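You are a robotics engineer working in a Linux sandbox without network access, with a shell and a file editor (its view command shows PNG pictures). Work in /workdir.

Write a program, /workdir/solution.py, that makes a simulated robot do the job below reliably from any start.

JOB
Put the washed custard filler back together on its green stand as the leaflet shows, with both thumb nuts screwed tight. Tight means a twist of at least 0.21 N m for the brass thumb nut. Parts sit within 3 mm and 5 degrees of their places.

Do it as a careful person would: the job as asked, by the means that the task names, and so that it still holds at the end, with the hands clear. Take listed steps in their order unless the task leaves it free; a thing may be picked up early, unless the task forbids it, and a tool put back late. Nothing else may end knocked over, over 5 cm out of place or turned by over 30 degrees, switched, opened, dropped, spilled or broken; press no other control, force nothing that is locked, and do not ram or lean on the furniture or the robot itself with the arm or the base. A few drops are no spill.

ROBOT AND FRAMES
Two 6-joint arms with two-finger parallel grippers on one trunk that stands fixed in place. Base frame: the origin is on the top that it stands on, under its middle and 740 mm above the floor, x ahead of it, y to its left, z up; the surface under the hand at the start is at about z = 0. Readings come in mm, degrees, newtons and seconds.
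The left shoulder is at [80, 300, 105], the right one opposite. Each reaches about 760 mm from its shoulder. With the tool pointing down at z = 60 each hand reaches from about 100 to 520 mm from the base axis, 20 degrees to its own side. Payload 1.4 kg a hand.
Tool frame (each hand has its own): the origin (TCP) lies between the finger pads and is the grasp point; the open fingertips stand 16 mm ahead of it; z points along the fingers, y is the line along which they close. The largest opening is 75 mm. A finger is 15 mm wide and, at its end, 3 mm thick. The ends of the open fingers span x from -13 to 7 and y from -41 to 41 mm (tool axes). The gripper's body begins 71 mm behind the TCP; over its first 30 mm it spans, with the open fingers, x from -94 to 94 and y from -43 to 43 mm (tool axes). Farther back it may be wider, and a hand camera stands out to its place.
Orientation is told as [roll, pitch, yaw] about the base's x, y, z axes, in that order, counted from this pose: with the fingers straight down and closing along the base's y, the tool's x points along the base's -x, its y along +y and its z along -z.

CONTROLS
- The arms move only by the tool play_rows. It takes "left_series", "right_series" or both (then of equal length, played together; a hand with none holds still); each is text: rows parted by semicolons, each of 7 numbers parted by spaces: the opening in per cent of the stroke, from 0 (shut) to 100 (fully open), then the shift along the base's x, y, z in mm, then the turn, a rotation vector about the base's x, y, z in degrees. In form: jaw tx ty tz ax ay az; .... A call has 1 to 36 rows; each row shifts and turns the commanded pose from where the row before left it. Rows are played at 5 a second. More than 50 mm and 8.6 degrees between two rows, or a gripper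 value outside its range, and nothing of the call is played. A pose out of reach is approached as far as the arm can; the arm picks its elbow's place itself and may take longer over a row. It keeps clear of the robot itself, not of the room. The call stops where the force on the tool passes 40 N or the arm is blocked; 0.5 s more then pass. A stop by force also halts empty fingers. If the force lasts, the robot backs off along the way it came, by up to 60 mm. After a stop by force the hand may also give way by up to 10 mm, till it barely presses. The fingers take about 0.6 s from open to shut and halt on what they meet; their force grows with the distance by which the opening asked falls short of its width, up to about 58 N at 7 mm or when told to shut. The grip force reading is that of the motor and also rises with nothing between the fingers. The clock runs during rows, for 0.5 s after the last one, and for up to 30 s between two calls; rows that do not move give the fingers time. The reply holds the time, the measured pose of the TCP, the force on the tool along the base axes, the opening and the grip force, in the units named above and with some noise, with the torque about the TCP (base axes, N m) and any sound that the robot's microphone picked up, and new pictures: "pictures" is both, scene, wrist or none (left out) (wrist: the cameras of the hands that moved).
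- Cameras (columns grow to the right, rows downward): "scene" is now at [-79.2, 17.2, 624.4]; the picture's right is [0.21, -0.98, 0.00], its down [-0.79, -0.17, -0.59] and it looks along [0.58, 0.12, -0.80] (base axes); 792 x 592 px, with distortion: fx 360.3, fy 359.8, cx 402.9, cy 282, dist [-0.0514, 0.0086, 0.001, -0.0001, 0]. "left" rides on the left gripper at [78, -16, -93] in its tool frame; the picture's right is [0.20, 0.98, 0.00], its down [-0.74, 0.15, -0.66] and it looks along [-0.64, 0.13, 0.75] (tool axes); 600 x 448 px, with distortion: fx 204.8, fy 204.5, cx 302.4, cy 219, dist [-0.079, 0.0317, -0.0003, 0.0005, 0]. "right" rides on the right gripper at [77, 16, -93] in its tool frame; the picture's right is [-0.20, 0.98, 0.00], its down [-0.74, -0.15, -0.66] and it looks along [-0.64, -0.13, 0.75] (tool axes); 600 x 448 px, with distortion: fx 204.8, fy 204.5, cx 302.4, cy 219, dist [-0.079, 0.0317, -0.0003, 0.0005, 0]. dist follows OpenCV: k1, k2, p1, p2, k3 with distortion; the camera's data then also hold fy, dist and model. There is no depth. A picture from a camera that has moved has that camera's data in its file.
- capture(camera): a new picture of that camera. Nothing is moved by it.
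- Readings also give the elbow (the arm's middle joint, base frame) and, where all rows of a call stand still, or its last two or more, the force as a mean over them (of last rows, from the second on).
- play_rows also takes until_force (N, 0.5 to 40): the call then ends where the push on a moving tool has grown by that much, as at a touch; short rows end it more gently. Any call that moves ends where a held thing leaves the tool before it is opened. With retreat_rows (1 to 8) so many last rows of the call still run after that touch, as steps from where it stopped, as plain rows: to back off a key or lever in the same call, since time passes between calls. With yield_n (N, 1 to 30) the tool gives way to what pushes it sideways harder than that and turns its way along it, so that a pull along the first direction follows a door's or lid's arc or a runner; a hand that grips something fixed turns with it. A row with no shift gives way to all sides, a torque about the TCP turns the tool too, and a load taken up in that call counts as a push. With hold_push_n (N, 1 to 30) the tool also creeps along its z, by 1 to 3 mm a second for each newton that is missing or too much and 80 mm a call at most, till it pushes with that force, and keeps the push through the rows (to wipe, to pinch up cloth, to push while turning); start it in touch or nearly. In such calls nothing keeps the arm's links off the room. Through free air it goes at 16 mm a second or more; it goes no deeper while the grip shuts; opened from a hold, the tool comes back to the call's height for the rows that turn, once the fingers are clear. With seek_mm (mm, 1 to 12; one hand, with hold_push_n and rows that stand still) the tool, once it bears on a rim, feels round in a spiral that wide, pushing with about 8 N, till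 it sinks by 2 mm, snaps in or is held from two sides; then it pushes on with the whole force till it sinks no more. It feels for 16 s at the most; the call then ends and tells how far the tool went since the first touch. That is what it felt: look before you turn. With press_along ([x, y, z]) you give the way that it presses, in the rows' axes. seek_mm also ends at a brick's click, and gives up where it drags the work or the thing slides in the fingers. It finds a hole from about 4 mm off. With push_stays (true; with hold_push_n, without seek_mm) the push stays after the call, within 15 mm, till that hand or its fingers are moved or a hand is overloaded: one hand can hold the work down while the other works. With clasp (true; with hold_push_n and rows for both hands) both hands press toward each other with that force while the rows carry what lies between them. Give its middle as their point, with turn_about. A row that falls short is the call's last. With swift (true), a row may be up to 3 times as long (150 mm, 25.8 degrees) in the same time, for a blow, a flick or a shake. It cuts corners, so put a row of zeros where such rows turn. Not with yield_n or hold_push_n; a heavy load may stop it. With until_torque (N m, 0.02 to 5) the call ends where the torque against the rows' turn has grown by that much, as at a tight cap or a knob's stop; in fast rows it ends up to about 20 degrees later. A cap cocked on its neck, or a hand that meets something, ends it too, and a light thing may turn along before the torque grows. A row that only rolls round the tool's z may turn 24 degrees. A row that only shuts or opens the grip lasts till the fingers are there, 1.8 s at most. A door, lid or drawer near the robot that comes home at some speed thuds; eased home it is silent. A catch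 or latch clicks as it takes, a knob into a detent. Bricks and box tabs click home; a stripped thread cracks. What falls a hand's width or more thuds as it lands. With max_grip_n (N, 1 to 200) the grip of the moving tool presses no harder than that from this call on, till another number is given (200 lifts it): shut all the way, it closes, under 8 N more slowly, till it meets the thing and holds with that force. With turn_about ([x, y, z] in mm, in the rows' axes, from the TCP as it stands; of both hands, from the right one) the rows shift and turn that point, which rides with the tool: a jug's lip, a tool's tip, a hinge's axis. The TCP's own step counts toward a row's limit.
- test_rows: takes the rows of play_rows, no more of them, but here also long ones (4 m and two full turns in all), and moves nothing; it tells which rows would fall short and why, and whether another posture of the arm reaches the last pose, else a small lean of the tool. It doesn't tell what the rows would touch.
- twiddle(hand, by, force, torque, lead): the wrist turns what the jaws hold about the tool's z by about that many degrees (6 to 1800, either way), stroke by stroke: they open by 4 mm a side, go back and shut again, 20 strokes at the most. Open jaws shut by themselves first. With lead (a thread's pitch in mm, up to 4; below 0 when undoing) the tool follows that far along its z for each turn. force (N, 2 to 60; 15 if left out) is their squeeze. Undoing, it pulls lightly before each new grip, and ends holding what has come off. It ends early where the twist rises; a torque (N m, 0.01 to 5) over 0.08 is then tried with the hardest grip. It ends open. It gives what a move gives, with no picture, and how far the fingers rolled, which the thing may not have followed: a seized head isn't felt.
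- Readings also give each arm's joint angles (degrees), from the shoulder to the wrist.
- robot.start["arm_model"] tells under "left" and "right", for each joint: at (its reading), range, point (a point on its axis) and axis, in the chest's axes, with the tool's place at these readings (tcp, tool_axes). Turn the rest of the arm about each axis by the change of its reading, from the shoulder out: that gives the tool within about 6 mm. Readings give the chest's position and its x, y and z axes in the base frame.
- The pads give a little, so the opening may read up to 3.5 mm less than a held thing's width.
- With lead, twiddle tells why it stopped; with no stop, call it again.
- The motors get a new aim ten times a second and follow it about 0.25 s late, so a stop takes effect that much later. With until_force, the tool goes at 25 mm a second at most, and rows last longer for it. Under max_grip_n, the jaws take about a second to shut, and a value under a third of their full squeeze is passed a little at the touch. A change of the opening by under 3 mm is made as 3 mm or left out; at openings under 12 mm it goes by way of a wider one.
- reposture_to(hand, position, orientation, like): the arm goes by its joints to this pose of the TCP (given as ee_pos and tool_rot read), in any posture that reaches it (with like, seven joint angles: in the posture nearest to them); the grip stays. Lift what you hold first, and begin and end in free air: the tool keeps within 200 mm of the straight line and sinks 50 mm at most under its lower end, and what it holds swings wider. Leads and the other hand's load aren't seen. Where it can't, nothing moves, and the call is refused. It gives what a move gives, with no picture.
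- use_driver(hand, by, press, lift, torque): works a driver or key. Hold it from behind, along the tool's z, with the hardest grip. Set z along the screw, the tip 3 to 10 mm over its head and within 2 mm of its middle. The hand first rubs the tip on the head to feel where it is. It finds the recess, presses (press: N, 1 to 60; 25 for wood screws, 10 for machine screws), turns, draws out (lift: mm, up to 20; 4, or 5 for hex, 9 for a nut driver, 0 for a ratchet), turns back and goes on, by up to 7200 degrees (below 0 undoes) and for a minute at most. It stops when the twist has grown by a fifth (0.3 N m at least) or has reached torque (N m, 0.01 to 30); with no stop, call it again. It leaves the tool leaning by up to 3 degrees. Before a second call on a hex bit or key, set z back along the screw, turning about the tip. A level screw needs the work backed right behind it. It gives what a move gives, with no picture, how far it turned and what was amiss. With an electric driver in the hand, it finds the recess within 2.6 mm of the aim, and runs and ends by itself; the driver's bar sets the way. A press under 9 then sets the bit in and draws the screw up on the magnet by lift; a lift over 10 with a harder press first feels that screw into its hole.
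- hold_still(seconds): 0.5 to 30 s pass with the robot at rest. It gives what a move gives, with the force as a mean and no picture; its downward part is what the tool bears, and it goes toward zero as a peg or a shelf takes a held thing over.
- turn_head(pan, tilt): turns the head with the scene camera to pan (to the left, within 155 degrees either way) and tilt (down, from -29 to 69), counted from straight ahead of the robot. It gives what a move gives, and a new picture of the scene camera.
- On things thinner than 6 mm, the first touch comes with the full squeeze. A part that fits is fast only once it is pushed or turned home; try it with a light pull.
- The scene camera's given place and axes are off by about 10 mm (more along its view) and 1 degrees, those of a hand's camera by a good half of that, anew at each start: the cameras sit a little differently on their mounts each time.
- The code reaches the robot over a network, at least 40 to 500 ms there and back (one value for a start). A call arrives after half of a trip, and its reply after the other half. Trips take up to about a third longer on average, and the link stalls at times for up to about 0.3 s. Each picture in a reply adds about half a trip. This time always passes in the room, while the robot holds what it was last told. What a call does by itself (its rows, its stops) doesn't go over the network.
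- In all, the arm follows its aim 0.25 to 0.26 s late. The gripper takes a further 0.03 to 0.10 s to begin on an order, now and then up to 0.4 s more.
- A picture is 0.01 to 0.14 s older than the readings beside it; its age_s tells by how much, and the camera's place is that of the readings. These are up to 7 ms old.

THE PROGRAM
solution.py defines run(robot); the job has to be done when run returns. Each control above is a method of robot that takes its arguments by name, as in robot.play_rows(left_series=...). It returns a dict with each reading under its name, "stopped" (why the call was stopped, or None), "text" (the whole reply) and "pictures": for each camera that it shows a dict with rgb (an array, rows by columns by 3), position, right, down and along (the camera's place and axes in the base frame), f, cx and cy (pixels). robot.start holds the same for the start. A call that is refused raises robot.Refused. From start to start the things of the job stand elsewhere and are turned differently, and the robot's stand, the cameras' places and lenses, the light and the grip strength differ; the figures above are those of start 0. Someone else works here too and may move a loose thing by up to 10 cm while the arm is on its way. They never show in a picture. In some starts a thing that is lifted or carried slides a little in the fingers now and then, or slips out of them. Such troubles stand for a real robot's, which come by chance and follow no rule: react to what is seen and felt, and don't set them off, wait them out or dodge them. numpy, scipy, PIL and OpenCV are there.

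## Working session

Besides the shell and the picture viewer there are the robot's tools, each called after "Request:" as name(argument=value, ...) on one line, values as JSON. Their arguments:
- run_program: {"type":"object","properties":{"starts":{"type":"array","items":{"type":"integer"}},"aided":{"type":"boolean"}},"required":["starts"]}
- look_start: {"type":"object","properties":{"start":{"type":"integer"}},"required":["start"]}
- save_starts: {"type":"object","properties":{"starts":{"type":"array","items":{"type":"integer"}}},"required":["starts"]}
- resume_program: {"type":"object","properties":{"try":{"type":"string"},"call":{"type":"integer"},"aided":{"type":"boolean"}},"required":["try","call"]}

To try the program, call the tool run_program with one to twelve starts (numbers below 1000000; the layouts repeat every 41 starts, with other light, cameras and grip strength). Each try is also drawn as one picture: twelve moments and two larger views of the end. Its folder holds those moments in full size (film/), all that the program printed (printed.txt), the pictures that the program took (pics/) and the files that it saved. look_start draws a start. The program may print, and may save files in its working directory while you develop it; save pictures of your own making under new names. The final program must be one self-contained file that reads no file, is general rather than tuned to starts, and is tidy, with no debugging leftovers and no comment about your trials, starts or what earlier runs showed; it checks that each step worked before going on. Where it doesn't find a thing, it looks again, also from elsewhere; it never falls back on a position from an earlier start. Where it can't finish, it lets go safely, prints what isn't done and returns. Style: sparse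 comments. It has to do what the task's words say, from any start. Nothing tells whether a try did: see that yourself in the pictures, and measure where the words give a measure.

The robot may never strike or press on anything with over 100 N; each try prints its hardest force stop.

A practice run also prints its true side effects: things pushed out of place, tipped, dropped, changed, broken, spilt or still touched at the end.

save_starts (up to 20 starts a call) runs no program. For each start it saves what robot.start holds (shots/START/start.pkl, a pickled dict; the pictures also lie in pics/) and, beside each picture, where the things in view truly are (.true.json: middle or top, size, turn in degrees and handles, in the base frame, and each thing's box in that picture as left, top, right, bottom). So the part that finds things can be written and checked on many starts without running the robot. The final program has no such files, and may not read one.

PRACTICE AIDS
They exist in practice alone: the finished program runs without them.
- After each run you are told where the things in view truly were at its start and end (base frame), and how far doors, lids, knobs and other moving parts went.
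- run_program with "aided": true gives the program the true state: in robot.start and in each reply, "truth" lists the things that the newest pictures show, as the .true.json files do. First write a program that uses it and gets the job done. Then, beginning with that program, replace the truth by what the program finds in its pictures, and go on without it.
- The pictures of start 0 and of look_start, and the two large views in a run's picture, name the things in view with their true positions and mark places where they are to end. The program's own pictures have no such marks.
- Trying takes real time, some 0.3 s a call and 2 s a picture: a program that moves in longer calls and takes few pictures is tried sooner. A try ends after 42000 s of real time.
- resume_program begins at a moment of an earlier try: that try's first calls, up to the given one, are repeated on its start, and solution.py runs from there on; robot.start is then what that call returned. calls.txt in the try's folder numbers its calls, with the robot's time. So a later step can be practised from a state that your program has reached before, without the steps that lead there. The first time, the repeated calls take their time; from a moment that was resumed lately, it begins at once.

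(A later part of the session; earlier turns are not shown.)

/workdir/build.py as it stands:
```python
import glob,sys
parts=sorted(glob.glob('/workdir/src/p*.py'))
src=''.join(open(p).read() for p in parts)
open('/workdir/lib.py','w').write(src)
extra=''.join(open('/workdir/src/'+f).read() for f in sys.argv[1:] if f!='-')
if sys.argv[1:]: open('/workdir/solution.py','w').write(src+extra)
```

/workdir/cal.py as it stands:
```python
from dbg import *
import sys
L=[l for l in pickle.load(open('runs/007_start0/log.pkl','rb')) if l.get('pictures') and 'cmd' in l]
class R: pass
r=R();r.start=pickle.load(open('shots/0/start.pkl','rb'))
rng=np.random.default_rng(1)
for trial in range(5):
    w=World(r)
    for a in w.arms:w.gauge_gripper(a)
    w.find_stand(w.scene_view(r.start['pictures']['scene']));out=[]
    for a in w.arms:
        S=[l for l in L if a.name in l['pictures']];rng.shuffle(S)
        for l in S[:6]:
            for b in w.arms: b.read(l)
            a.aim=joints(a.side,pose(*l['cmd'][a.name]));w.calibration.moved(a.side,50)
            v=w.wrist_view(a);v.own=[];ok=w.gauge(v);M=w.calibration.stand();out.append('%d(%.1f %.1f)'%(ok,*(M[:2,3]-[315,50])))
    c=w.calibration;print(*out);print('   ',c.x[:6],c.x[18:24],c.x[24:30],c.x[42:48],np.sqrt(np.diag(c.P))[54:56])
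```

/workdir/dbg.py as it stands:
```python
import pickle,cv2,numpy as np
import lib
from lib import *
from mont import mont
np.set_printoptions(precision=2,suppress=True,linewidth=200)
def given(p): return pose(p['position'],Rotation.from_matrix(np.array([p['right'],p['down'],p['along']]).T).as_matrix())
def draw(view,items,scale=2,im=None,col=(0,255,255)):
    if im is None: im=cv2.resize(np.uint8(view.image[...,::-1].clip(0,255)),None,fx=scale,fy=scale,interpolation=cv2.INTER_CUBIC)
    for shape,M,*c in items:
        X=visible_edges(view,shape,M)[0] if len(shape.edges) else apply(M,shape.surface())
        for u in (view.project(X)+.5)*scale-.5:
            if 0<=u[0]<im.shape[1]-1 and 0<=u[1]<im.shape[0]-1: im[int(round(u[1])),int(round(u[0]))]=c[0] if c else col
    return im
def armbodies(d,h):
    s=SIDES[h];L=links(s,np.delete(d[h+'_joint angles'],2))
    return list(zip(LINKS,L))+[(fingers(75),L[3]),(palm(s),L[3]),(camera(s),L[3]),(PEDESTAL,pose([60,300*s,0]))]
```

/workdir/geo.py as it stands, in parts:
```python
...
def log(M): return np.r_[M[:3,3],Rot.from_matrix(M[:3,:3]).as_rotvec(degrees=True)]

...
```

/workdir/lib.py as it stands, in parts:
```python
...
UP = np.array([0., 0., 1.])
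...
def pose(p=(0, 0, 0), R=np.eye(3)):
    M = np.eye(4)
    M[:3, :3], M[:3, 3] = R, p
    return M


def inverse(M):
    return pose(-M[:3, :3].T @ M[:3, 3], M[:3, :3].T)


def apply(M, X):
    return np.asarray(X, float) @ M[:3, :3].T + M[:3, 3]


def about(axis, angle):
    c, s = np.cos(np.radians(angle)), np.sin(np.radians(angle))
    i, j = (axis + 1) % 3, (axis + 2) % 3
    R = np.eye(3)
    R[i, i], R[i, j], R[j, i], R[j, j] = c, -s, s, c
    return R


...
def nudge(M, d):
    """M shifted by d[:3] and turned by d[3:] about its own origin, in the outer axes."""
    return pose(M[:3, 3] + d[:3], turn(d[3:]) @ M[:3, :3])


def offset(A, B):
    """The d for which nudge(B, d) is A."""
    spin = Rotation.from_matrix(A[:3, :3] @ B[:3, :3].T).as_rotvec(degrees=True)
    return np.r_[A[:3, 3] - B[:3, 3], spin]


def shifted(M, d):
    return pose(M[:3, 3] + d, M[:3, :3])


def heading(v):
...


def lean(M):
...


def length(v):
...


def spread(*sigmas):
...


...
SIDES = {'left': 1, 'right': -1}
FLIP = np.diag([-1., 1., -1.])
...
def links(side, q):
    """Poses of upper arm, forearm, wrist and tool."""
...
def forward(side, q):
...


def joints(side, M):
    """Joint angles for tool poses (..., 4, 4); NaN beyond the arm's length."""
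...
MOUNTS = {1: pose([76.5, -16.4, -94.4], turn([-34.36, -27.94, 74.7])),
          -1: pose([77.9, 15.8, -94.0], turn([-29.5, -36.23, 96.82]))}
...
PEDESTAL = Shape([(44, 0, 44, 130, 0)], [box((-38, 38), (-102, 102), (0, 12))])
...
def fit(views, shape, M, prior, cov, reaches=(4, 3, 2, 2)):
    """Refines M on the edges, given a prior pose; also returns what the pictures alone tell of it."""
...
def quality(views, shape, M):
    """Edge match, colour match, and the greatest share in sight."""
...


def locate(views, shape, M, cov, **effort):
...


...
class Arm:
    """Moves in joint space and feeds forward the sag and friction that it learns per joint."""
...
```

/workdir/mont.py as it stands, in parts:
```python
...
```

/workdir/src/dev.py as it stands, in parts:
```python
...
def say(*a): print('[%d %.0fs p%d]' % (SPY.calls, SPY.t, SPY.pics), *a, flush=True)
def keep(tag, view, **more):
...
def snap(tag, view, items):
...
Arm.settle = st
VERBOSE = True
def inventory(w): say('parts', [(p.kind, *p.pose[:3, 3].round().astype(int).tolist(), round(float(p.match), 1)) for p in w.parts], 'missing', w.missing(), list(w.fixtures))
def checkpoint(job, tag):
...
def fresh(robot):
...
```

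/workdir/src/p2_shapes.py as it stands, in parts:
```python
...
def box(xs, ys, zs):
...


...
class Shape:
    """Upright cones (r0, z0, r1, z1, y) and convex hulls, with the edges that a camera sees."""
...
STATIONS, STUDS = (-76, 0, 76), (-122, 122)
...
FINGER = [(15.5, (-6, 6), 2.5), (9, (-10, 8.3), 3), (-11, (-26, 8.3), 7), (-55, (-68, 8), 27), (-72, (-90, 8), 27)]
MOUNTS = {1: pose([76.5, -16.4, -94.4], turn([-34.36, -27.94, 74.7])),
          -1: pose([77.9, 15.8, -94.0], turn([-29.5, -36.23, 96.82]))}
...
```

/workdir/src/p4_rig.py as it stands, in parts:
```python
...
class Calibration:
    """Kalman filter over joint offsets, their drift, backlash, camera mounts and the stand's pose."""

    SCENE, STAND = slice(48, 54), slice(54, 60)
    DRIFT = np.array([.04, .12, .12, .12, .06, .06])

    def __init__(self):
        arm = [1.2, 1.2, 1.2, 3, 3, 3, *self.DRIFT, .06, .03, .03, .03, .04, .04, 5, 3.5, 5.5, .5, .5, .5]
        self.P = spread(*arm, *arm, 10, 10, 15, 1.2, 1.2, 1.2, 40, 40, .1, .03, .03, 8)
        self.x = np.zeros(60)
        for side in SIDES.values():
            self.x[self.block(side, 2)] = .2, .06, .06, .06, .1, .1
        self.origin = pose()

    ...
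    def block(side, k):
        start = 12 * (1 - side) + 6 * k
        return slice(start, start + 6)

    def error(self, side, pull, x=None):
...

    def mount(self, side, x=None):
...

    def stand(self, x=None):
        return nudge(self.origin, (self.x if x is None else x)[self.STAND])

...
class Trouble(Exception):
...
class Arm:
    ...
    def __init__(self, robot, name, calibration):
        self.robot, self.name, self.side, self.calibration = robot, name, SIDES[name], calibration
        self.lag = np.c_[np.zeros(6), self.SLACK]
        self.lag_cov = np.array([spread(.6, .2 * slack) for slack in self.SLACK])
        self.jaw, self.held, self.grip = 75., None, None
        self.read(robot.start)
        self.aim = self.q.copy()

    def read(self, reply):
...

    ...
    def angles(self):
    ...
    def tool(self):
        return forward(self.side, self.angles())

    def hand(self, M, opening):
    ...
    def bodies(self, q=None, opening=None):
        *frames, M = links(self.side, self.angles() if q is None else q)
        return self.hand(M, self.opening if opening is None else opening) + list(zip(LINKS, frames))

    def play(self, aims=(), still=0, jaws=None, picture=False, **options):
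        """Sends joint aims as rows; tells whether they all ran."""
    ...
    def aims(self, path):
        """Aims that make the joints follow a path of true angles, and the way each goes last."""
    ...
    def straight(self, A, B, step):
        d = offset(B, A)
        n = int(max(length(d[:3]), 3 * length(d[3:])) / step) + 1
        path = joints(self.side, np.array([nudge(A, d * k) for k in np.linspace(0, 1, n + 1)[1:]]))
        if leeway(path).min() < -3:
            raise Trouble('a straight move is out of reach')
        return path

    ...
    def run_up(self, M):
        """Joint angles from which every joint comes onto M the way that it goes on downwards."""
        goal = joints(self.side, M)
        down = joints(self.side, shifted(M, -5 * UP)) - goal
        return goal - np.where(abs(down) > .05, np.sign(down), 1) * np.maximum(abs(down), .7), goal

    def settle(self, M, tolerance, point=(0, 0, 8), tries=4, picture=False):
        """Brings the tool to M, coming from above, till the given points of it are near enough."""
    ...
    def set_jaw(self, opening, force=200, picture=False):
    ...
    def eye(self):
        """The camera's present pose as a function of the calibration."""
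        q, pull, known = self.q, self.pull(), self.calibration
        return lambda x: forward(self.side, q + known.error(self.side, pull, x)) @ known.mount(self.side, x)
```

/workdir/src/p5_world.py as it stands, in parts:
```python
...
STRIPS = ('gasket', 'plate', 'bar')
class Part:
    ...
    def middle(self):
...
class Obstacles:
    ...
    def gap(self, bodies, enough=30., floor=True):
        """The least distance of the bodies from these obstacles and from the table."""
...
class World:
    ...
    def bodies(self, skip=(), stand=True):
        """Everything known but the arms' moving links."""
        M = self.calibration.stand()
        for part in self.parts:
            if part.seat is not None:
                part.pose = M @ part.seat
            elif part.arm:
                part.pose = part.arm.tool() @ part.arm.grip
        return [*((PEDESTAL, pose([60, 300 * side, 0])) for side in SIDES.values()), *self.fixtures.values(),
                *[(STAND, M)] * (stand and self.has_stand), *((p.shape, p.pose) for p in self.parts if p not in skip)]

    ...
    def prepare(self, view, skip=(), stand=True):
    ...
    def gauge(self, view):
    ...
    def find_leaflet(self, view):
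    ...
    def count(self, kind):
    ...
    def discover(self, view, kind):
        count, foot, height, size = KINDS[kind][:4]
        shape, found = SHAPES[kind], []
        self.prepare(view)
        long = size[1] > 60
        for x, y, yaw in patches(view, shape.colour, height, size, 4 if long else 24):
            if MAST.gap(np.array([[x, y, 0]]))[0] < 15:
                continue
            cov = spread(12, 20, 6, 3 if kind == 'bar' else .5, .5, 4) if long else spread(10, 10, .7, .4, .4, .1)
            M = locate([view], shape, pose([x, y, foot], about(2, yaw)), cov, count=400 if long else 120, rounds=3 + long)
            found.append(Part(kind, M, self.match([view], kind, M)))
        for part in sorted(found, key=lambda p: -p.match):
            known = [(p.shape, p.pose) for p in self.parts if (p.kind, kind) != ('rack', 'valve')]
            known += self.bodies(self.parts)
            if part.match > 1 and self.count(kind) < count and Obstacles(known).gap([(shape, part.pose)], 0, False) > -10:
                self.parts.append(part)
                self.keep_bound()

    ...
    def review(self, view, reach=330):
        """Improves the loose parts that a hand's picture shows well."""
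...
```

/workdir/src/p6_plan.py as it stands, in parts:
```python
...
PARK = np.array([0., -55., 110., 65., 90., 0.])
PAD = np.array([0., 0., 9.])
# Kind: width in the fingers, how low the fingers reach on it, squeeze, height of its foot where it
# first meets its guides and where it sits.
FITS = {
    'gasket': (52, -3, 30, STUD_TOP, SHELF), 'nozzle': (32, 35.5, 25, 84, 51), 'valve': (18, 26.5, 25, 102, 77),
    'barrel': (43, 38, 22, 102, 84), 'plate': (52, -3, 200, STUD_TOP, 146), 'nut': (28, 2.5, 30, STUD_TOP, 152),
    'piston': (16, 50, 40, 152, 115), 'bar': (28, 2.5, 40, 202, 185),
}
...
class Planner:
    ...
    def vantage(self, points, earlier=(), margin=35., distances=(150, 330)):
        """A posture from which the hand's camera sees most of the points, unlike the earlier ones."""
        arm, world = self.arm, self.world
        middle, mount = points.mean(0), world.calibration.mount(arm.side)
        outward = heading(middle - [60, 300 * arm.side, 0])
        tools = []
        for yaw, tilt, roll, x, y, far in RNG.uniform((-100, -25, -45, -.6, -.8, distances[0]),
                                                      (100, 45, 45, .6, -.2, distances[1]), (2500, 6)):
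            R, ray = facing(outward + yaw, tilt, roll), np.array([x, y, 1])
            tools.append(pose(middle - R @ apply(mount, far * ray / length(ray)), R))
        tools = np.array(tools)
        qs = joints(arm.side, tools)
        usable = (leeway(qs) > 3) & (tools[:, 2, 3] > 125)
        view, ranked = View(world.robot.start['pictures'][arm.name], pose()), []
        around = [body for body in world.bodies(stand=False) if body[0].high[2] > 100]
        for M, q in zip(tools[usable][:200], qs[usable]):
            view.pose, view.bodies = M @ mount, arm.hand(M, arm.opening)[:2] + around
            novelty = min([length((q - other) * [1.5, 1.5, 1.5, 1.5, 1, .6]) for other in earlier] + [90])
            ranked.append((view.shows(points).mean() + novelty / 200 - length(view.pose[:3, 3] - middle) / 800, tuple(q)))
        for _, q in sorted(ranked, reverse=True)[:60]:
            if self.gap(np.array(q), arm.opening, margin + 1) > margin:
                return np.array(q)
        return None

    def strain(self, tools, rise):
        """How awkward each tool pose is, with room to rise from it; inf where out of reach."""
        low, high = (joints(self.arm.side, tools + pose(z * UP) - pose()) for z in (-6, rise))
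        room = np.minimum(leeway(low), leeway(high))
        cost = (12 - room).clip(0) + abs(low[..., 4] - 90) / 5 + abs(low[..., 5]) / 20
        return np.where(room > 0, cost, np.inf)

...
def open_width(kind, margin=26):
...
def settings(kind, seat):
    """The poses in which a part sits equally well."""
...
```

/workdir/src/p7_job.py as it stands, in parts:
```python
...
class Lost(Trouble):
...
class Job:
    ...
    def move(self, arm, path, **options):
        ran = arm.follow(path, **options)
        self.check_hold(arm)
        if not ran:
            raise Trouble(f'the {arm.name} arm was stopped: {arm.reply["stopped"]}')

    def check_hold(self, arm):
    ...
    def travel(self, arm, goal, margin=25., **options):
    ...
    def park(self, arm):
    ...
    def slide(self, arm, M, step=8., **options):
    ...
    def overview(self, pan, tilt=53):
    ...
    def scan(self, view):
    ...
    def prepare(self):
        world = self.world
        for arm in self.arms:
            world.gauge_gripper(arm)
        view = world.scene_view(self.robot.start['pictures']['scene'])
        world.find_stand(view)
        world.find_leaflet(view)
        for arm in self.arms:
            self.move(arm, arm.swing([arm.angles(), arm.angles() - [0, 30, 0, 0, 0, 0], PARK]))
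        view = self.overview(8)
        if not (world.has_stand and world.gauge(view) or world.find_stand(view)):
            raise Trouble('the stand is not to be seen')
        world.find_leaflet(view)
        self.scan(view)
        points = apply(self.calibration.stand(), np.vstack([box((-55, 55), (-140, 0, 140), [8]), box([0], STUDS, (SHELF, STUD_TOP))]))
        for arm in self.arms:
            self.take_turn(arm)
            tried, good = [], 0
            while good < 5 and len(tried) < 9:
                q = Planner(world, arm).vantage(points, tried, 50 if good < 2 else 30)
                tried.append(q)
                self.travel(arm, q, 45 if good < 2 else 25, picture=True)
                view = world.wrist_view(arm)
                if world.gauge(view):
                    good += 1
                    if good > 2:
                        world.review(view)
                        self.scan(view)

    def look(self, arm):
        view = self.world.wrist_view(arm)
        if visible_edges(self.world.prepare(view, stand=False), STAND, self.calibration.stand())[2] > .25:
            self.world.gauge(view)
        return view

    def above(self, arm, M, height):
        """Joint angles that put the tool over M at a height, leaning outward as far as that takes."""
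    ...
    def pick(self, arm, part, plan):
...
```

View /tmp/a.png

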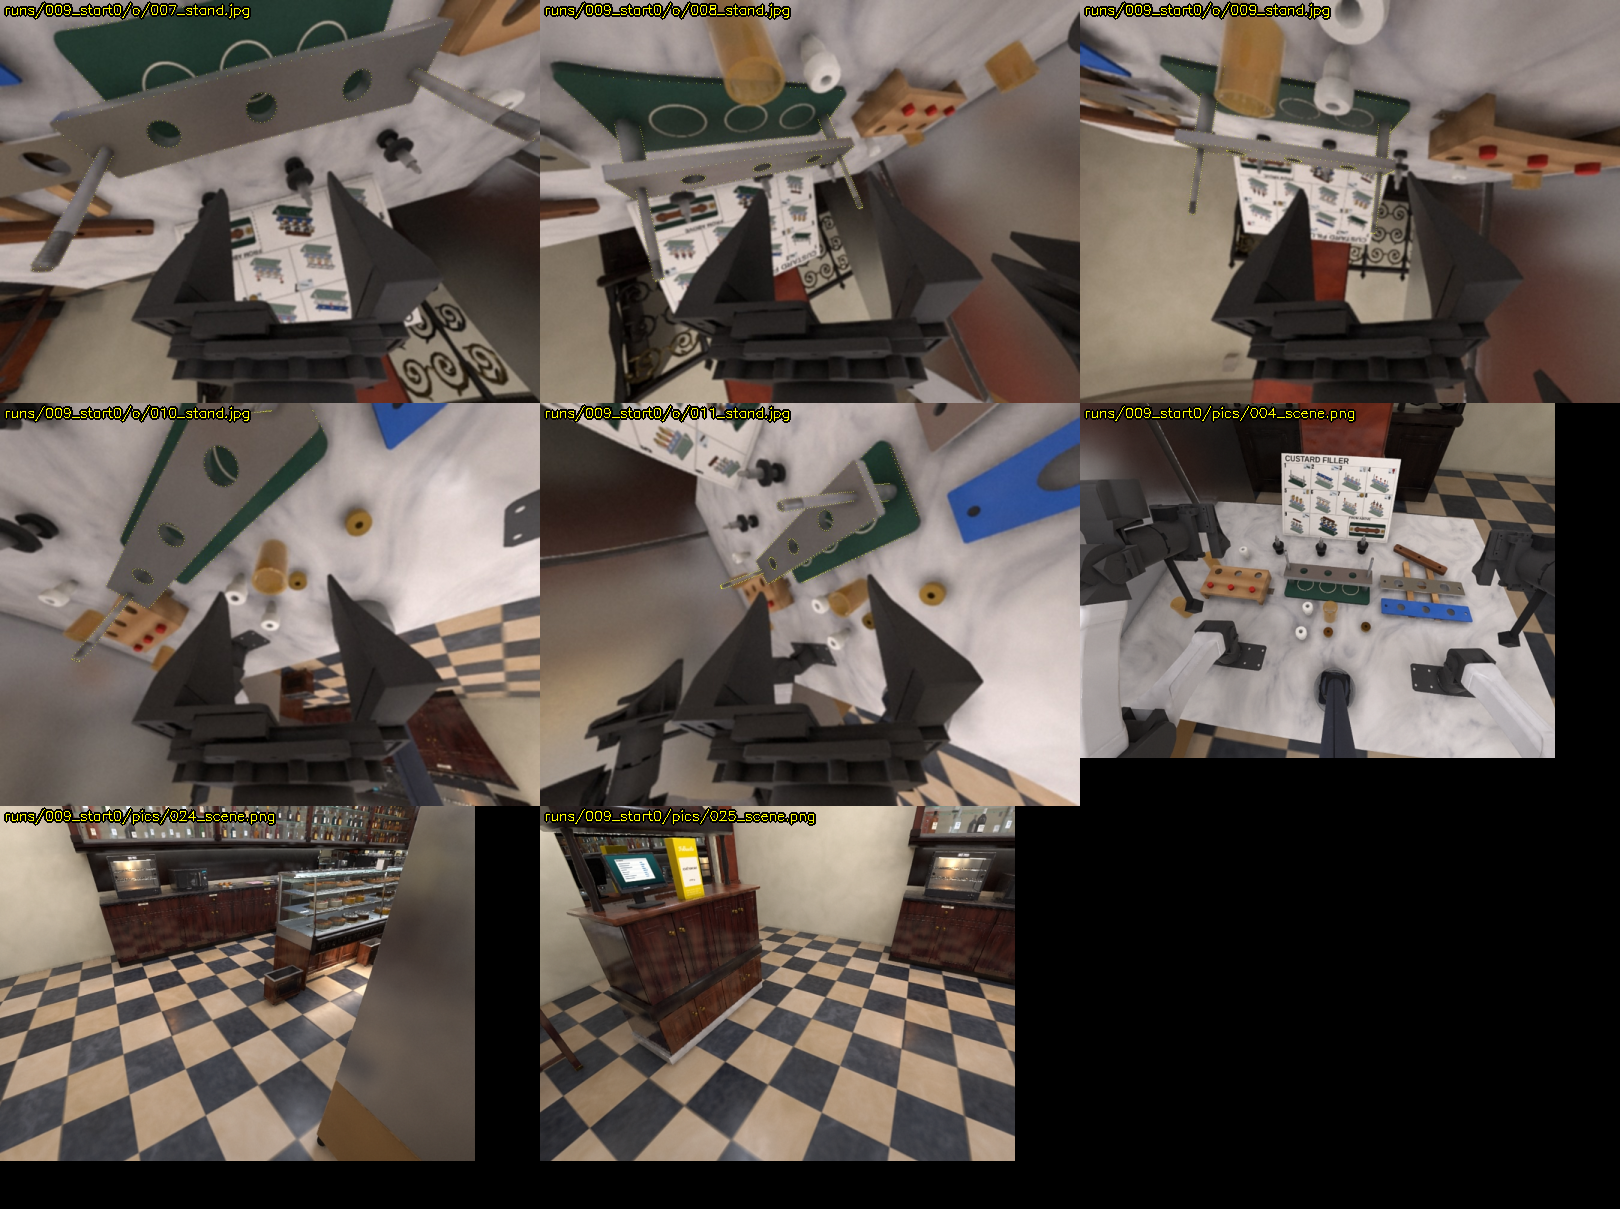

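```bash
cd /workdir && cat body.py | head -50; cat > cal2.py <<'E'
from dbg import *
import geo
from scipy.optimize import least_squares
V,meta=pickle.load(open('views0c.pkl','rb'))
L=[l for l in pickle.load(open('runs/007_start0/log.pkl','rb')) if l.get('pictures') and 'cmd' in l]
D=[]
for v,(h,q) in zip(V,meta):
    l=[l for l in L if h in l['pictures'] and np.array_equal(l['pictures'][h]['rgb'],v.rgb)]
    if not l: continue
    l=l[0];s=SIDES[h];R=Rotation.from_euler('xyz',l[h+'_tool_rot'],degrees=True).as_matrix()
    q=joints(s,pose(l[h+'_ee_pos'],R@FLIP));a=joints(s,pose(*l['cmd'][h]));D.append((s,q,np.clip((a-q)/Arm.SLACK,-1,1),v.T))
print(len(D))
def res(x,s,flex,base):
    o=[]
    for sd,q,pull,T in D:
        if sd!=s: continue
        up,fo,wr,M=links(s,q);ax=up[:3,1]
        tq=np.array([0]+[np.cross(M[:3,3]-F[:3,3],-UP)@ax/300 for F in(up,fo,wr)]+[0,0])
        C=forward(s,q+x[:6]-pull*[.2,.06,.06,.06,.1,.1]+flex*tq*np.r_[0,x[12:15],0,0])@nudge(MOUNTS[s],x[6:12])
        C=shifted(C,base*x[15:18]);o.append(offset(C,T)*[1,1,1,4,4,4])
    return np.r_[np.ravel(o),.01*x]
for s in(1,-1):
  for flex,base in((0,0),(1,0),(0,1),(1,1)):
    r=least_squares(res,np.zeros(18),args=(s,flex,base),loss='soft_l1',f_scale=.5);print(s,flex,base,r.x,'rms %.2f'%np.std(r.fun[:-18]))
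E
python cal2.py
```

```text
def run(robot):
    print(os.getcwd(), os.listdir('.'), os.path.exists('/workdir/base.py'), os.cpu_count())
    print([a for a in dir(robot) if not a.startswith('_')])
    print(robot.start.get('truth'))
    b=Bot(robot)
    t=time.time()
    b.go('right',[400,-294,260],[0,0,0])
    print(b.last['text']); print(b.last.keys())
    b.go('left',[400,294,260],[0,0,0])
    b.go('left',[300,450,260],[0,0,30])
    for y,z in[(-40,330),(50,330),(130,330),(130,250),(50,250),(-40,250)]:
        b.go('right',[500,y,z],[0,-35,0],pictures='wrist')
    b.go('right',[400,0,300],[0,-35,0],pictures='both')
    b.go('right',[380,50,250],[0,20,0],pictures='wrist')
    b.go('right',[380,50,210],[0,0,0],pictures='wrist')
    print(time.time()-t)
    pickle.dump(b.log,open('log.pkl','wb'))
44
1 0 0 [-0.87 -0.15  0.86 -0.05 -1.95  2.36  6.18 -1.39 -7.82 -0.01 -0.13 -1.21  0.    0.    0.    0.    0.    0.  ] rms 0.61
1 1 0 [-0.78 -1.02  0.71 -0.19 -1.81  2.4   5.74 -1.3  -8.11  0.1  -0.04 -1.26  0.82  0.3   0.24  0.    0.    0.  ] rms 0.52
1 0 1 [-0.89  0.53 -0.55  0.66 -1.98  2.48  5.21 -1.38 -7.59 -0.03 -0.11 -1.07  0.    0.    0.   -2.59  1.66 -3.36] rms 0.53
1 1 1 [-0.88 -0.03 -1.57  0.53 -1.88  2.47  5.1  -1.34 -7.26  0.06 -0.03 -1.09  0.5   1.3  -0.44 -2.86  1.69 -2.22] rms 0.47
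-1 0 0 [-0.44  2.13 -1.42  3.94  2.8  -2.25 -1.63 -0.86  5.75  0.03  0.48 -0.85  0.    0.    0.    0.    0.    0.  ] rms 0.92
-1 1 0 [-0.48  3.09 -3.59  4.18  2.83 -2.23 -1.17 -0.81  6.38 -0.01  0.48 -0.9  -0.74  1.81  0.03  0.    0.    0.  ] rms 0.86
-1 0 1 [ 0.67  0.38  0.3   4.    2.7  -1.26  1.64 -0.02  1.88  0.51  0.29 -0.81  0.    0.    0.   14.74  2.87 -4.2 ] rms 0.38
-1 1 1 [ 0.69 -0.23  0.84  3.74  2.7  -1.25  1.74  0.04  1.73  0.52  0.3  -0.81  0.41 -0.26  0.59 15.28  3.17 -3.87] rms 0.36
```

```bash
cd /workdir && cat >> cal2.py <<'E'
print('---')
names=['bx','by','bz','btx','bty','g1','g2','g3','g4','g5','g6','L2','L3','L4','f2','f3','f4','scale']
def res2(x,s,on):
    e=np.zeros(len(names));e[on]=x[12:];o=[]
    for sd,q,pull,T in D:
        if sd!=s: continue
        up,fo,wr,M=links(s,q);ax=up[:3,1]
        tq=np.array([0]+[np.cross(M[:3,3]-F[:3,3],-UP)@ax/300 for F in(up,fo,wr)]+[0,0])
        up,fo,wr,M=links(s,q+x[:6]-pull*[.2,.06,.06,.06,.1,.1]+tq*np.r_[0,e[14:17],0,0]+e[5:11]*(q-[0,20,90,70,90,0])/100)
        C=shifted(M@nudge(MOUNTS[s],x[6:12]),e[11]*up[:3,2]+e[12]*fo[:3,0]-e[13]*wr[:3,2])
        B=pose([60,300*s,0]);C=nudge(B,np.r_[e[:5],0])@inverse(B)@C
        T=pose(T[:3,3]+(T[:3,3]-[315,50,60])*e[17]/100,T[:3,:3])
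        # residual at the stand
        S=pose([315,50,80]);o.append(offset(C@inverse(T)@S,S)*[1,1,1,4,4,4])
    return np.r_[np.ravel(o),.01*x]
for s in(1,-1):
    print(s,'q range',np.array([d[1] for d in D if d[0]==s]).std(0));on=[]
    for step in range(4):
        R_=sorted([(least_squares(res2,np.zeros(13+len(on)),args=(s,on+[k]),loss='soft_l1',f_scale=.5,max_nfev=15),k) for k in range(len(names)) if k not in on],key=lambda r:r[0].cost)
        print([(names[k],round(r.cost,1),round(r.x[-1],1)) for r,k in R_[:5]]);on.append(R_[0][1])
    print(R_[0][0].x)
E
sed -i 's/^for s in(1,-1):\n  for flex/XX/' cal2.py; python cal2.py | sed -n '/---/,$p' | sed 's/np.float64//g'
```

```text
---
1 q range [11.14 10.15  9.01  6.55 11.38 26.52]
[('bty', (11.0), (-0.9)), ('btx', (13.4), (0.6)), ('f2', (14.2), (0.7)), ('bz', (14.5), (-6.3)), ('by', (14.8), (2.5))]
[('by', (8.2), (3.7)), ('f2', (9.5), (0.6)), ('bz', (9.7), (-5.5)), ('g2', (10.2), (0.6)), ('g5', (10.3), (-0.6))]
[('g5', (7.1), (-0.7)), ('btx', (7.3), (0.4)), ('f2', (7.7), (0.3)), ('bx', (7.8), (1.5)), ('f3', (7.8), (0.4))]
[('bx', (5.8), (2.8)), ('f3', (6.3), (0.6)), ('f2', (6.7), (0.3)), ('L4', (6.7), (-3.0)), ('g4', (6.8), (-0.5))]
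[-0.89  1.03  0.12  0.3  -2.58  2.76  5.69 -1.6  -4.93  0.    0.09 -1.09 -1.27  4.5  -1.04  2.81]
-1 q range [ 9.31  7.02  9.2   6.15 13.32 20.54]
[('bx', (10.9), (14.3)), ('scale', (24.3), (1.5)), ('L3', (24.4), (5.7)), ('f4', (24.5), (1.6)), ('f3', (25.3), (1.1))]
[('btx', (6.9), (-0.9)), ('bty', (8.4), (-0.7)), ('bz', (9.7), (-5.8)), ('scale', (9.9), (0.8)), ('f4', (10.0), (0.7))]
[('bz', (5.6), (-5.4)), ('f4', (6.4), (0.5)), ('L2', (6.5), (-1.7)), ('g3', (6.6), (-0.4)), ('g5', (6.8), (-0.3))]
[('L3', (5.5), (1.2)), ('f4', (5.5), (0.2)), ('by', (5.6), (0.7)), ('f3', (5.6), (0.1)), ('g5', (5.6), (-0.1))]
[ 0.68 -0.45  0.08  4.48  2.15 -1.23  1.57 -0.08  0.42  0.43  0.17 -0.6  17.51 -0.95 -6.85  1.19]
```

```bash
cd /workdir/src && python - <<'E'
import re
s=open('p4_rig.py').read()
s=s.replace('''"""Kalman filter over joint offsets, their drift, backlash, camera mounts and the stand's pose."""

    SCENE, STAND = slice(48, 54), slice(54, 60)''','''"""Kalman filter over each arm's joint offsets, their drift, backlash, camera mount and base, over the
    scene camera's mount, and over the stand's pose."""

    SCENE, STAND = slice(60, 66), slice(66, 72)''')
s=s.replace(".04, .04, 5, 3.5, 5.5, .5, .5, .5]",".04, .04,\n               5, 3.5, 5.5, .5, .5, .5, 8, 8, 5, .8, .8, .1]")
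s=s.replace("np.zeros(60)","np.zeros(72)").replace("12 * (1 - side)","15 * (1 - side)")
s=s.replace('''    def stand(self''','''    def base(self, side, x=None):
        foot = pose([60, 300 * side, 0])
        return nudge(foot, (self.x if x is None else x)[self.block(side, 4)]) @ inverse(foot)

    def stand(self''')
s=s.replace('''        return forward(self.side, self.angles())
''','''        return self.reach(self.angles())

    def reach(self, q):
        return self.calibration.base(self.side) @ forward(self.side, q)

    def solve(self, M):
        return joints(self.side, inverse(self.calibration.base(self.side)) @ M)
''')
s=s.replace("*frames, M = links(self.side, self.angles() if q is None else q)","*frames, M = self.calibration.base(self.side) @ links(self.side, self.angles() if q is None else q)")
s=s.replace("path = joints(self.side, np.array(","path = self.solve(np.array(")
s=s.replace("goal = joints(self.side, M)\n        down = joints(self.side, shifted","goal = self.solve(M)\n        down = self.solve(shifted")
s=s.replace("return lambda x: forward(self.side, q + known.error(self.side, pull, x)) @ known.mount(self.side, x)","side = self.side\n        return lambda x: known.base(side, x) @ forward(side, q + known.error(side, pull, x)) @ known.mount(side, x)")
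open('p4_rig.py','w').write(s)
for f in('p6_plan.py','p7_job.py'):
    s=open(f).read();s=s.replace("joints(arm.side, ","arm.solve(").replace("joints(self.arm.side, ","self.arm.solve(");open(f,'w').write(s)
s=open('p5_world.py').read()
s=s.replace("(PEDESTAL, pose([60, 300 * side, 0])) for side in SIDES.values())","(PEDESTAL, self.calibration.base(side) @ pose([60, 300 * side, 0])) for side in SIDES.values())")
open('p5_world.py','w').write(s)
E
cd .. && python build.py && sed -i "s/print('   ',c.x.*/print('   ',c.x[:6],c.x[24:30],c.x[30:36],c.x[54:60])/; s/ok=w.gauge(v);M=w.calibration.stand();out.append.*/b=inverse(v.pose)@w.calibration.stand();ok=w.gauge(v);M=w.calibration.stand();j=offset(v.pose@b,M);out.append('%d(%.1f %.2f)'%(ok,length(j[:3]),length(j[3:])))/; s/S\[:6\]/S[:9]/; s/range(5)/range(3)/" cal.py && echo "    print('    stand',M[:2,3],heading(M[:3,0]))" >> cal.py && python cal.py
```

```text
1(3.5 5.46) 1(2.5 0.62) 1(1.1 0.08) 1(0.6 0.10) 1(1.1 0.15) 1(1.1 0.22) 1(1.2 0.14) 1(0.8 0.08) 1(1.6 0.19) 1(46.2 6.46) 1(1.0 0.09) 1(1.3 0.13) 1(0.5 0.08) 1(1.1 0.14) 1(0.8 0.09) 1(0.9 0.04) 1(1.2 0.15) 1(0.3 0.06)
    [-0.45  0.29 -0.28  0.55 -2.47  3.39] [-2.22  2.08 -1.4   0.34 -0.39  0.  ] [-0.16 -0.11  0.38  3.9   1.96 -1.49] [ 7.79 -2.19 -1.56 -1.14 -0.22 -0.  ]
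    stand [309.71  45.59] -0.6245281389498905
1(8.6 5.26) 1(1.7 0.34) 1(4.9 0.62) 1(2.7 0.68) 1(2.0 0.24) 1(0.7 0.14) 1(0.2 0.13) 1(1.9 0.21) 1(0.6 0.05) 1(44.3 6.64) 1(1.4 0.25) 1(1.8 0.30) 1(0.4 0.10) 1(0.3 0.07) 1(0.6 0.06) 1(0.4 0.12) 1(0.5 0.06) 1(0.4 0.06)
    [-0.35  0.63 -0.64  0.9  -2.27  3.68] [-2.12  1.32 -2.63  0.13 -0.53  0.  ] [ 0.04 -0.08  0.83  3.74  2.34 -1.73] [ 7.85 -0.26 -1.25 -0.61 -0.15  0.  ]
    stand [309.37  45.4 ] -0.3516829715979023
1(3.4 5.36) 1(1.3 0.28) 1(0.8 0.15) 1(1.0 0.22) 1(0.7 0.11) 1(0.6 0.06) 1(1.1 0.24) 1(0.8 0.12) 1(0.5 0.08) 1(42.4 5.91) 1(0.5 0.04) 1(1.3 0.24) 1(1.5 0.16) 1(0.6 0.13) 1(0.3 0.02) 1(1.1 0.15) 1(2.1 0.24) 1(2.3 0.29)
    [-0.67  0.34 -0.12  0.37 -2.67  3.26] [-1.42  1.71 -0.51  0.45 -0.42  0.  ] [-0.13 -0.02  0.8   3.46  2.52 -1.73] [ 6.18 -1.08  0.35 -0.74  0.17 -0.  ]
    stand [311.3   44.85] -0.5596719150807375
```

```bash
cd /workdir/src && python - <<'E'
s=open('p5_world.py').read()
s=s.replace("            if part.match > 1 and self.count(kind) < count and Obstacles(known).gap([(shape, part.pose)], 0, False) > -10:\n",
"            known = Obstacles(known)\n            alone = known.gap([(shape, part.pose)], 0, False) > -10 and known.gap([(DOT, pose(part.middle()))], 1, False) > 0\n            if part.match > 1 and self.count(kind) < count and alone:\n")
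s+='''
    def weigh(self, view, arm):
        """Measures how the held part sits in the fingers; tells whether it was seen there."""
        part, tool = arm.held, view.pose @ inverse(self.calibration.mount(arm.side))
        self.prepare(view, [part])
        expected = tool @ arm.taken
        lever = np.eye(6)
        lever[:3, 3:] = np.radians(np.cross(np.eye(3), expected[:3, 3] - apply(tool, PAD)).T)
        lever = lever @ np.kron(np.eye(2), tool[:3, :3])
        snug, slid = (lever @ spread(*s) @ lever.T for s in ((1.2, .4, 1, 1, 2.5, 1), (5, .6, 5, 1.5, 10, 1.5)))
        M = fit([view], part.shape, tool @ arm.grip, expected, snug, (3, 2, 2))[0]
        N = locate([view], part.shape, tool @ arm.grip, slid, count=600, rounds=5)
        near, far = (quality([view], part.shape, option)[0] for option in (M, N))
        if far > near + .06:
            M, near = N, far
            arm.taken = inverse(tool) @ N
        if near > .3:
            arm.grip = inverse(tool) @ M
        return near > .3
'''
open('p5_world.py','w').write(s)
s=open('p2_shapes.py').read()
s+="DOT = Shape(hulls=[box((-1, 1), (-1, 1), (-1, 1))])\n"
s=s.replace("MOUNTS = {1:","PAD = np.array([0., 0., 9.])\nMOUNTS = {1:")
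open('p2_shapes.py','w').write(s)
s=open('p6_plan.py').read().replace("PAD = np.array([0., 0., 9.])\n","");open('p6_plan.py','w').write(s)
s=open('p4_rig.py').read().replace("self.jaw, self.held, self.grip = 75., None, None","self.jaw, self.held, self.grip, self.taken = 75., None, None, None");open('p4_rig.py','w').write(s)
s=open('p7_job.py').read()
s=s.replace('''        self.scan(view)
        points =''','''        self.scan(view)
        views = []
        points =''')
s=s.replace('''                    good += 1
                    if good > 2:
                        world.review(view)
                        self.scan(view)
''','''                    good += 1
                    views.append(view)
        self.park(arm)
        world.parts, world.fixtures = [], {}
        view = self.overview(8)
        world.gauge(view)
        world.find_leaflet(view)
        self.scan(view)
        for view in views:
            world.review(view)
            self.scan(view)
''')
s=s.replace('''        self.check_hold(arm)
        self.slide(arm, shifted(arm.tool(), 40 * UP), 6)
        return place
''','''        arm.taken = arm.grip
        self.check_hold(arm)
        self.slide(arm, shifted(arm.tool(), 40 * UP), 6)
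        return place

    def aimed(self, arm, seat, height, aside=(0, 0)):
        """The tool's pose that holds the part over its seat with its foot at a height."""
        return self.calibration.stand() @ shifted(seat, [*aside, height - seat[2, 3]]) @ inverse(arm.grip)

    def foot(self, arm):
        return inverse(self.calibration.stand()) @ arm.tool() @ arm.grip

    def inspect(self, arm):
        view = self.look(arm)
        if not self.world.weigh(view, arm):
            raise Lost(f'the {arm.held.kind} is not seen in the fingers')

    def enter(self, arm, seat, depth=7.):
        kind = arm.held.kind
        entry = FITS[kind][3]
        guides = [[0, y, 0] for y in {'gasket': STUDS, 'plate': STUDS, 'bar': STATIONS}.get(kind, [0])]
        self.travel(arm, arm.solve(self.aimed(arm, seat, entry + 16)), picture=True)
        self.inspect(arm)
        for attempt in range(8):
            for _ in range(2):
                arm.settle(self.aimed(arm, seat, entry + 4), .6, apply(arm.grip, guides))
                self.inspect(arm)
                if length((apply(self.foot(arm), guides) - apply(seat, guides))[:, :2]).max() < .9:
                    break
            arm.play(arm.aims(arm.straight(arm.tool(), self.aimed(arm, seat, entry - depth), 1.5))[0], 1)
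            if apply(self.foot(arm), guides)[:, 2].max() < entry - depth / 2:
                return
            self.slide(arm, self.aimed(arm, seat, entry + 8), 4)
        raise Trouble(f'the {kind} does not go in')

    def lower(self, arm, seat, push=4.):
        arm.play(arm.aims(arm.straight(arm.tool(), self.aimed(arm, seat, seat[2, 3] - push), 3))[0], 1)

    def release(self, arm):
        part = arm.held
        arm.set_jaw(open_width(part.kind, 12))
        part.seat, part.arm, arm.held = self.foot(arm), None, None
        self.slide(arm, shifted(arm.tool(), 35 * UP), 6, picture=True)

    def install(self, kind, y=0):
        world = self.world
        entry, height = FITS[kind][3:]
        places = self.calibration.stand() @ settings(kind, pose([0, y, height]))
        rise = entry - height + 20
        options = [(plan_move(world, arm, part, places, rise)[0], k, j) for k, arm in enumerate(self.arms)
                   for j, part in enumerate(world.parts) if part.kind == kind and part.seat is None]
        cost, k, j = min(options)
        if cost == np.inf:
            raise Trouble(f'no way to bring the {kind}')
        arm, part = self.arms[k], world.parts[j]
        place = self.pick(arm, part, lambda: plan_move(world, arm, part, places, rise))
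        seat = pose([0, y, height], about(2, heading((inverse(self.calibration.stand()) @ place)[:3, 0])))
        if kind in STRIPS:
            seat = pose([0, y, height], about(2, 0 if seat[0, 0] > 0 else 180))
        self.enter(arm, seat)
        self.lower(arm, seat)
        self.release(arm)
        part.seat = seat
        self.look(arm)
'''
open('p7_job.py','w').write(s)
s=open('dev.py').read()
s=s.replace("VERBOSE = True",'''_w = World.weigh
def wg(s, view, arm):
    g0 = arm.grip; ok = _w(s, view, arm); M = view.pose @ inverse(s.calibration.mount(arm.side)) @ arm.grip; F = inverse(s.calibration.stand()) @ M
    if VERBOSE or not ok: say('weigh', arm.held.kind, ok, np.array(quality([view], arm.held.shape, M)), 'jump', offset(arm.grip, g0), 'foot', F[:3, 3], 'up', np.degrees(F[:2, 2]))
    snap('held', view, [(arm.held.shape, M, (0, 255, 255))]); keep('held_' + arm.held.kind, view, M=M, tool=M @ inverse(arm.grip), opening=arm.opening, side=arm.side); return ok
World.weigh = wg
_p = Arm.play
def pl(s, aims=(), still=0, **k):
    ok = _p(s, aims, still, **k)
    if VERBOSE and (s.held or 'max_grip_n' in k):
        F = inverse(s.calibration.stand()) @ s.tool() @ s.grip if s.held else s.tool()
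        say('   play', s.name[0], 'foot' if s.held else 'tool', F[:3, 3], np.degrees(F[:2, 2]).round(1), 'yaw %.1f' % heading(F[:3, 0]), 'pull', ((s.aim - s.q - s.lag[:, 0]) / s.lag[:, 1]).round(1), 'F', s.force, 'op', s.opening, s.reply[s.name + '_grasp_force'])
    return ok
Arm.play = pl
_pm = plan_move
def plan_move(world, arm, part, places, rise):
    t = time.process_time(); r = _pm(world, arm, part, places, rise)
    if VERBOSE: say('plan', arm.name, part.kind, part.pose[:2, 3].round(), 'cost %.0f' % r[0], '' if r[1] is None else (arm.solve(r[1]).round(), arm.solve(r[2] @ inverse(part.pose) @ r[1]).round(), 'tilt %.0f' % (180 - lean(r[1]))), '%.1fs' % (time.process_time() - t))
    return r
VERBOSE = True''')
open('dev.py','w').write(s)
E
cat > x1.py <<'E'
def run(robot):
    global VERBOSE
    job = fresh(robot); VERBOSE = False
    job.prepare(); inventory(job.world); checkpoint(job, 'ready'); VERBOSE = True
    job.install('gasket'); checkpoint(job, 'gasket')
    job.install('nozzle', 76); checkpoint(job, 'n1')
E
cd .. && python build.py dev.py x1.py
```

```text
  File "<stdin>", line 52
    s=s.replace('''        self.check_hold(arm)
               ^
SyntaxError: '(' was never closed
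```

Request:
run_program(starts=[0])

```text
start 0: the program crashed; ended at 78 s after 14 calls; force stops 0; side effects: none; picture: runs/010_start0/film.png
truly, at the start (base frame, mm): custard filler stand middle [315.0, 50.0, 84.0], turned -90.0 degrees; white nozzle middle [408.0, 368.0, 26.0], turned 17.0 degrees; white nozzle middle [209.0, 99.0, 26.0], turned -172.0 degrees; white nozzle middle [131.0, 104.0, 26.0], turned -152.0 degrees; blue gasket middle [255.0, -260.0, 18.0], turned -90.0 degrees; red valve middle [245.0, 420.0, 42.0], turned -90.0 degrees; red valve middle [245.0, 350.0, 42.0], turned -90.0 degrees; red valve middle [245.0, 280.0, 42.0], turned -90.0 degrees; amber barrel middle [355.0, 473.0, 31.0], turned 30.0 degrees; amber barrel middle [208.0, 32.0, 31.0], turned 175.0 degrees; amber barrel middle [167.0, 487.0, 31.0], turned -76.0 degrees; clamp plate middle [345.0, -260.0, 19.0], turned -90.0 degrees; wooden push bar middle [460.0, -266.0, 21.0], turned 52.0 degrees; black piston middle [490.0, -60.0, 44.0], turned -4.0 degrees; black piston middle [452.0, 250.0, 44.0], turned -57.0 degrees; black piston middle [461.0, 91.0, 44.0], turned 20.0 degrees
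truly, at the end (base frame, mm): custard filler stand middle [315.0, 50.0, 84.0], turned -90.0 degrees; white nozzle middle [408.0, 368.0, 26.0], turned 17.0 degrees; white nozzle middle [209.0, 99.0, 26.0], turned -172.0 degrees; white nozzle middle [131.0, 104.0, 26.0], turned -152.0 degrees; blue gasket middle [255.0, -260.0, 18.0], turned -90.0 degrees; red valve middle [245.0, 420.0, 42.0], turned -90.0 degrees; red valve middle [245.0, 350.0, 42.0], turned -90.0 degrees; red valve middle [245.0, 280.0, 42.0], turned -90.0 degrees; amber barrel middle [355.0, 473.0, 31.0], turned 30.0 degrees; amber barrel middle [208.0, 32.0, 31.0], turned 175.0 degrees; amber barrel middle [167.0, 487.0, 31.0], turned -76.0 degrees; clamp plate middle [345.0, -260.0, 19.0], turned -90.0 degrees; wooden push bar middle [460.0, -266.0, 21.0], turned 52.0 degrees; black piston middle [490.0, -60.0, 44.0], turned -4.0 degrees; black piston middle [452.0, 250.0, 44.0], turned -57.0 degrees; black piston middle [461.0, 91.0, 44.0], turned 20.0 degrees
[14 78s p11] parts [('gasket', 256, -252, 19, 1.5), ('plate', 348, -252, 17, 1.3), ('rack', 272, 359, -6, 1.5), ('bar', 468, -261, 6, 1.8), ('valve', 238, 425, 24, 2.3), ('valve', 245, 280, 24, 2.8), ('valve', 239, 356, 24, 2.3), ('piston', 446, 258, 0, 1.3), ('piston', 459, 86, -1, 1.4), ('piston', 485, -64, 0, 1.2), ('barrel', 161, 492, 0, 1.5), ('barrel', 206, 30, 0, 1.4), ('nut', 182, -77, 0, 1.2), ('nut', 153, 31, 0, 1.3), ('nozzle', 129, 110, 0, 1.8), ('nozzle', 129, 110, 0, 1.8), ('nozzle', 208, 98, -1, 1.3), ('barrel', 372, 503, -2, 1.3)] missing [] ['leaflet', 'rails']
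[14 78s p11] checkpoint ready
Traceback (most recent call last):
  File "solution.py", line 1336, in run
    job.install('gasket'); checkpoint(job, 'gasket')
    ^^^^^^^^^^^
AttributeError: 'Job' object has no attribute 'install'
```

```bash
cd /workdir && cat > last.sh <<'E'
#!/bin/bash
d=$(ls -d /workdir/runs/* | tail -1); echo $d; cat $d/printed.txt | sed 's/  */ /g; s/\[ /[/g; s/ \]/]/g; s/array//g'
E
chmod +x last.sh; ./last.sh
```

```text
/workdir/runs/010_start0
[14 78s p11] parts [('gasket', 256, -252, 19, 1.5), ('plate', 348, -252, 17, 1.3), ('rack', 272, 359, -6, 1.5), ('bar', 468, -261, 6, 1.8), ('valve', 238, 425, 24, 2.3), ('valve', 245, 280, 24, 2.8), ('valve', 239, 356, 24, 2.3), ('piston', 446, 258, 0, 1.3), ('piston', 459, 86, -1, 1.4), ('piston', 485, -64, 0, 1.2), ('barrel', 161, 492, 0, 1.5), ('barrel', 206, 30, 0, 1.4), ('nut', 182, -77, 0, 1.2), ('nut', 153, 31, 0, 1.3), ('nozzle', 129, 110, 0, 1.8), ('nozzle', 129, 110, 0, 1.8), ('nozzle', 208, 98, -1, 1.3), ('barrel', 372, 503, -2, 1.3)] missing [] ['leaflet', 'rails']
[14 78s p11] checkpoint ready
Traceback (most recent call last):
 File "solution.py", line 1336, in run
 job.install('gasket'); checkpoint(job, 'gasket')
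 ^^^^^^^^^^^
AttributeError: 'Job' object has no attribute 'install'
```

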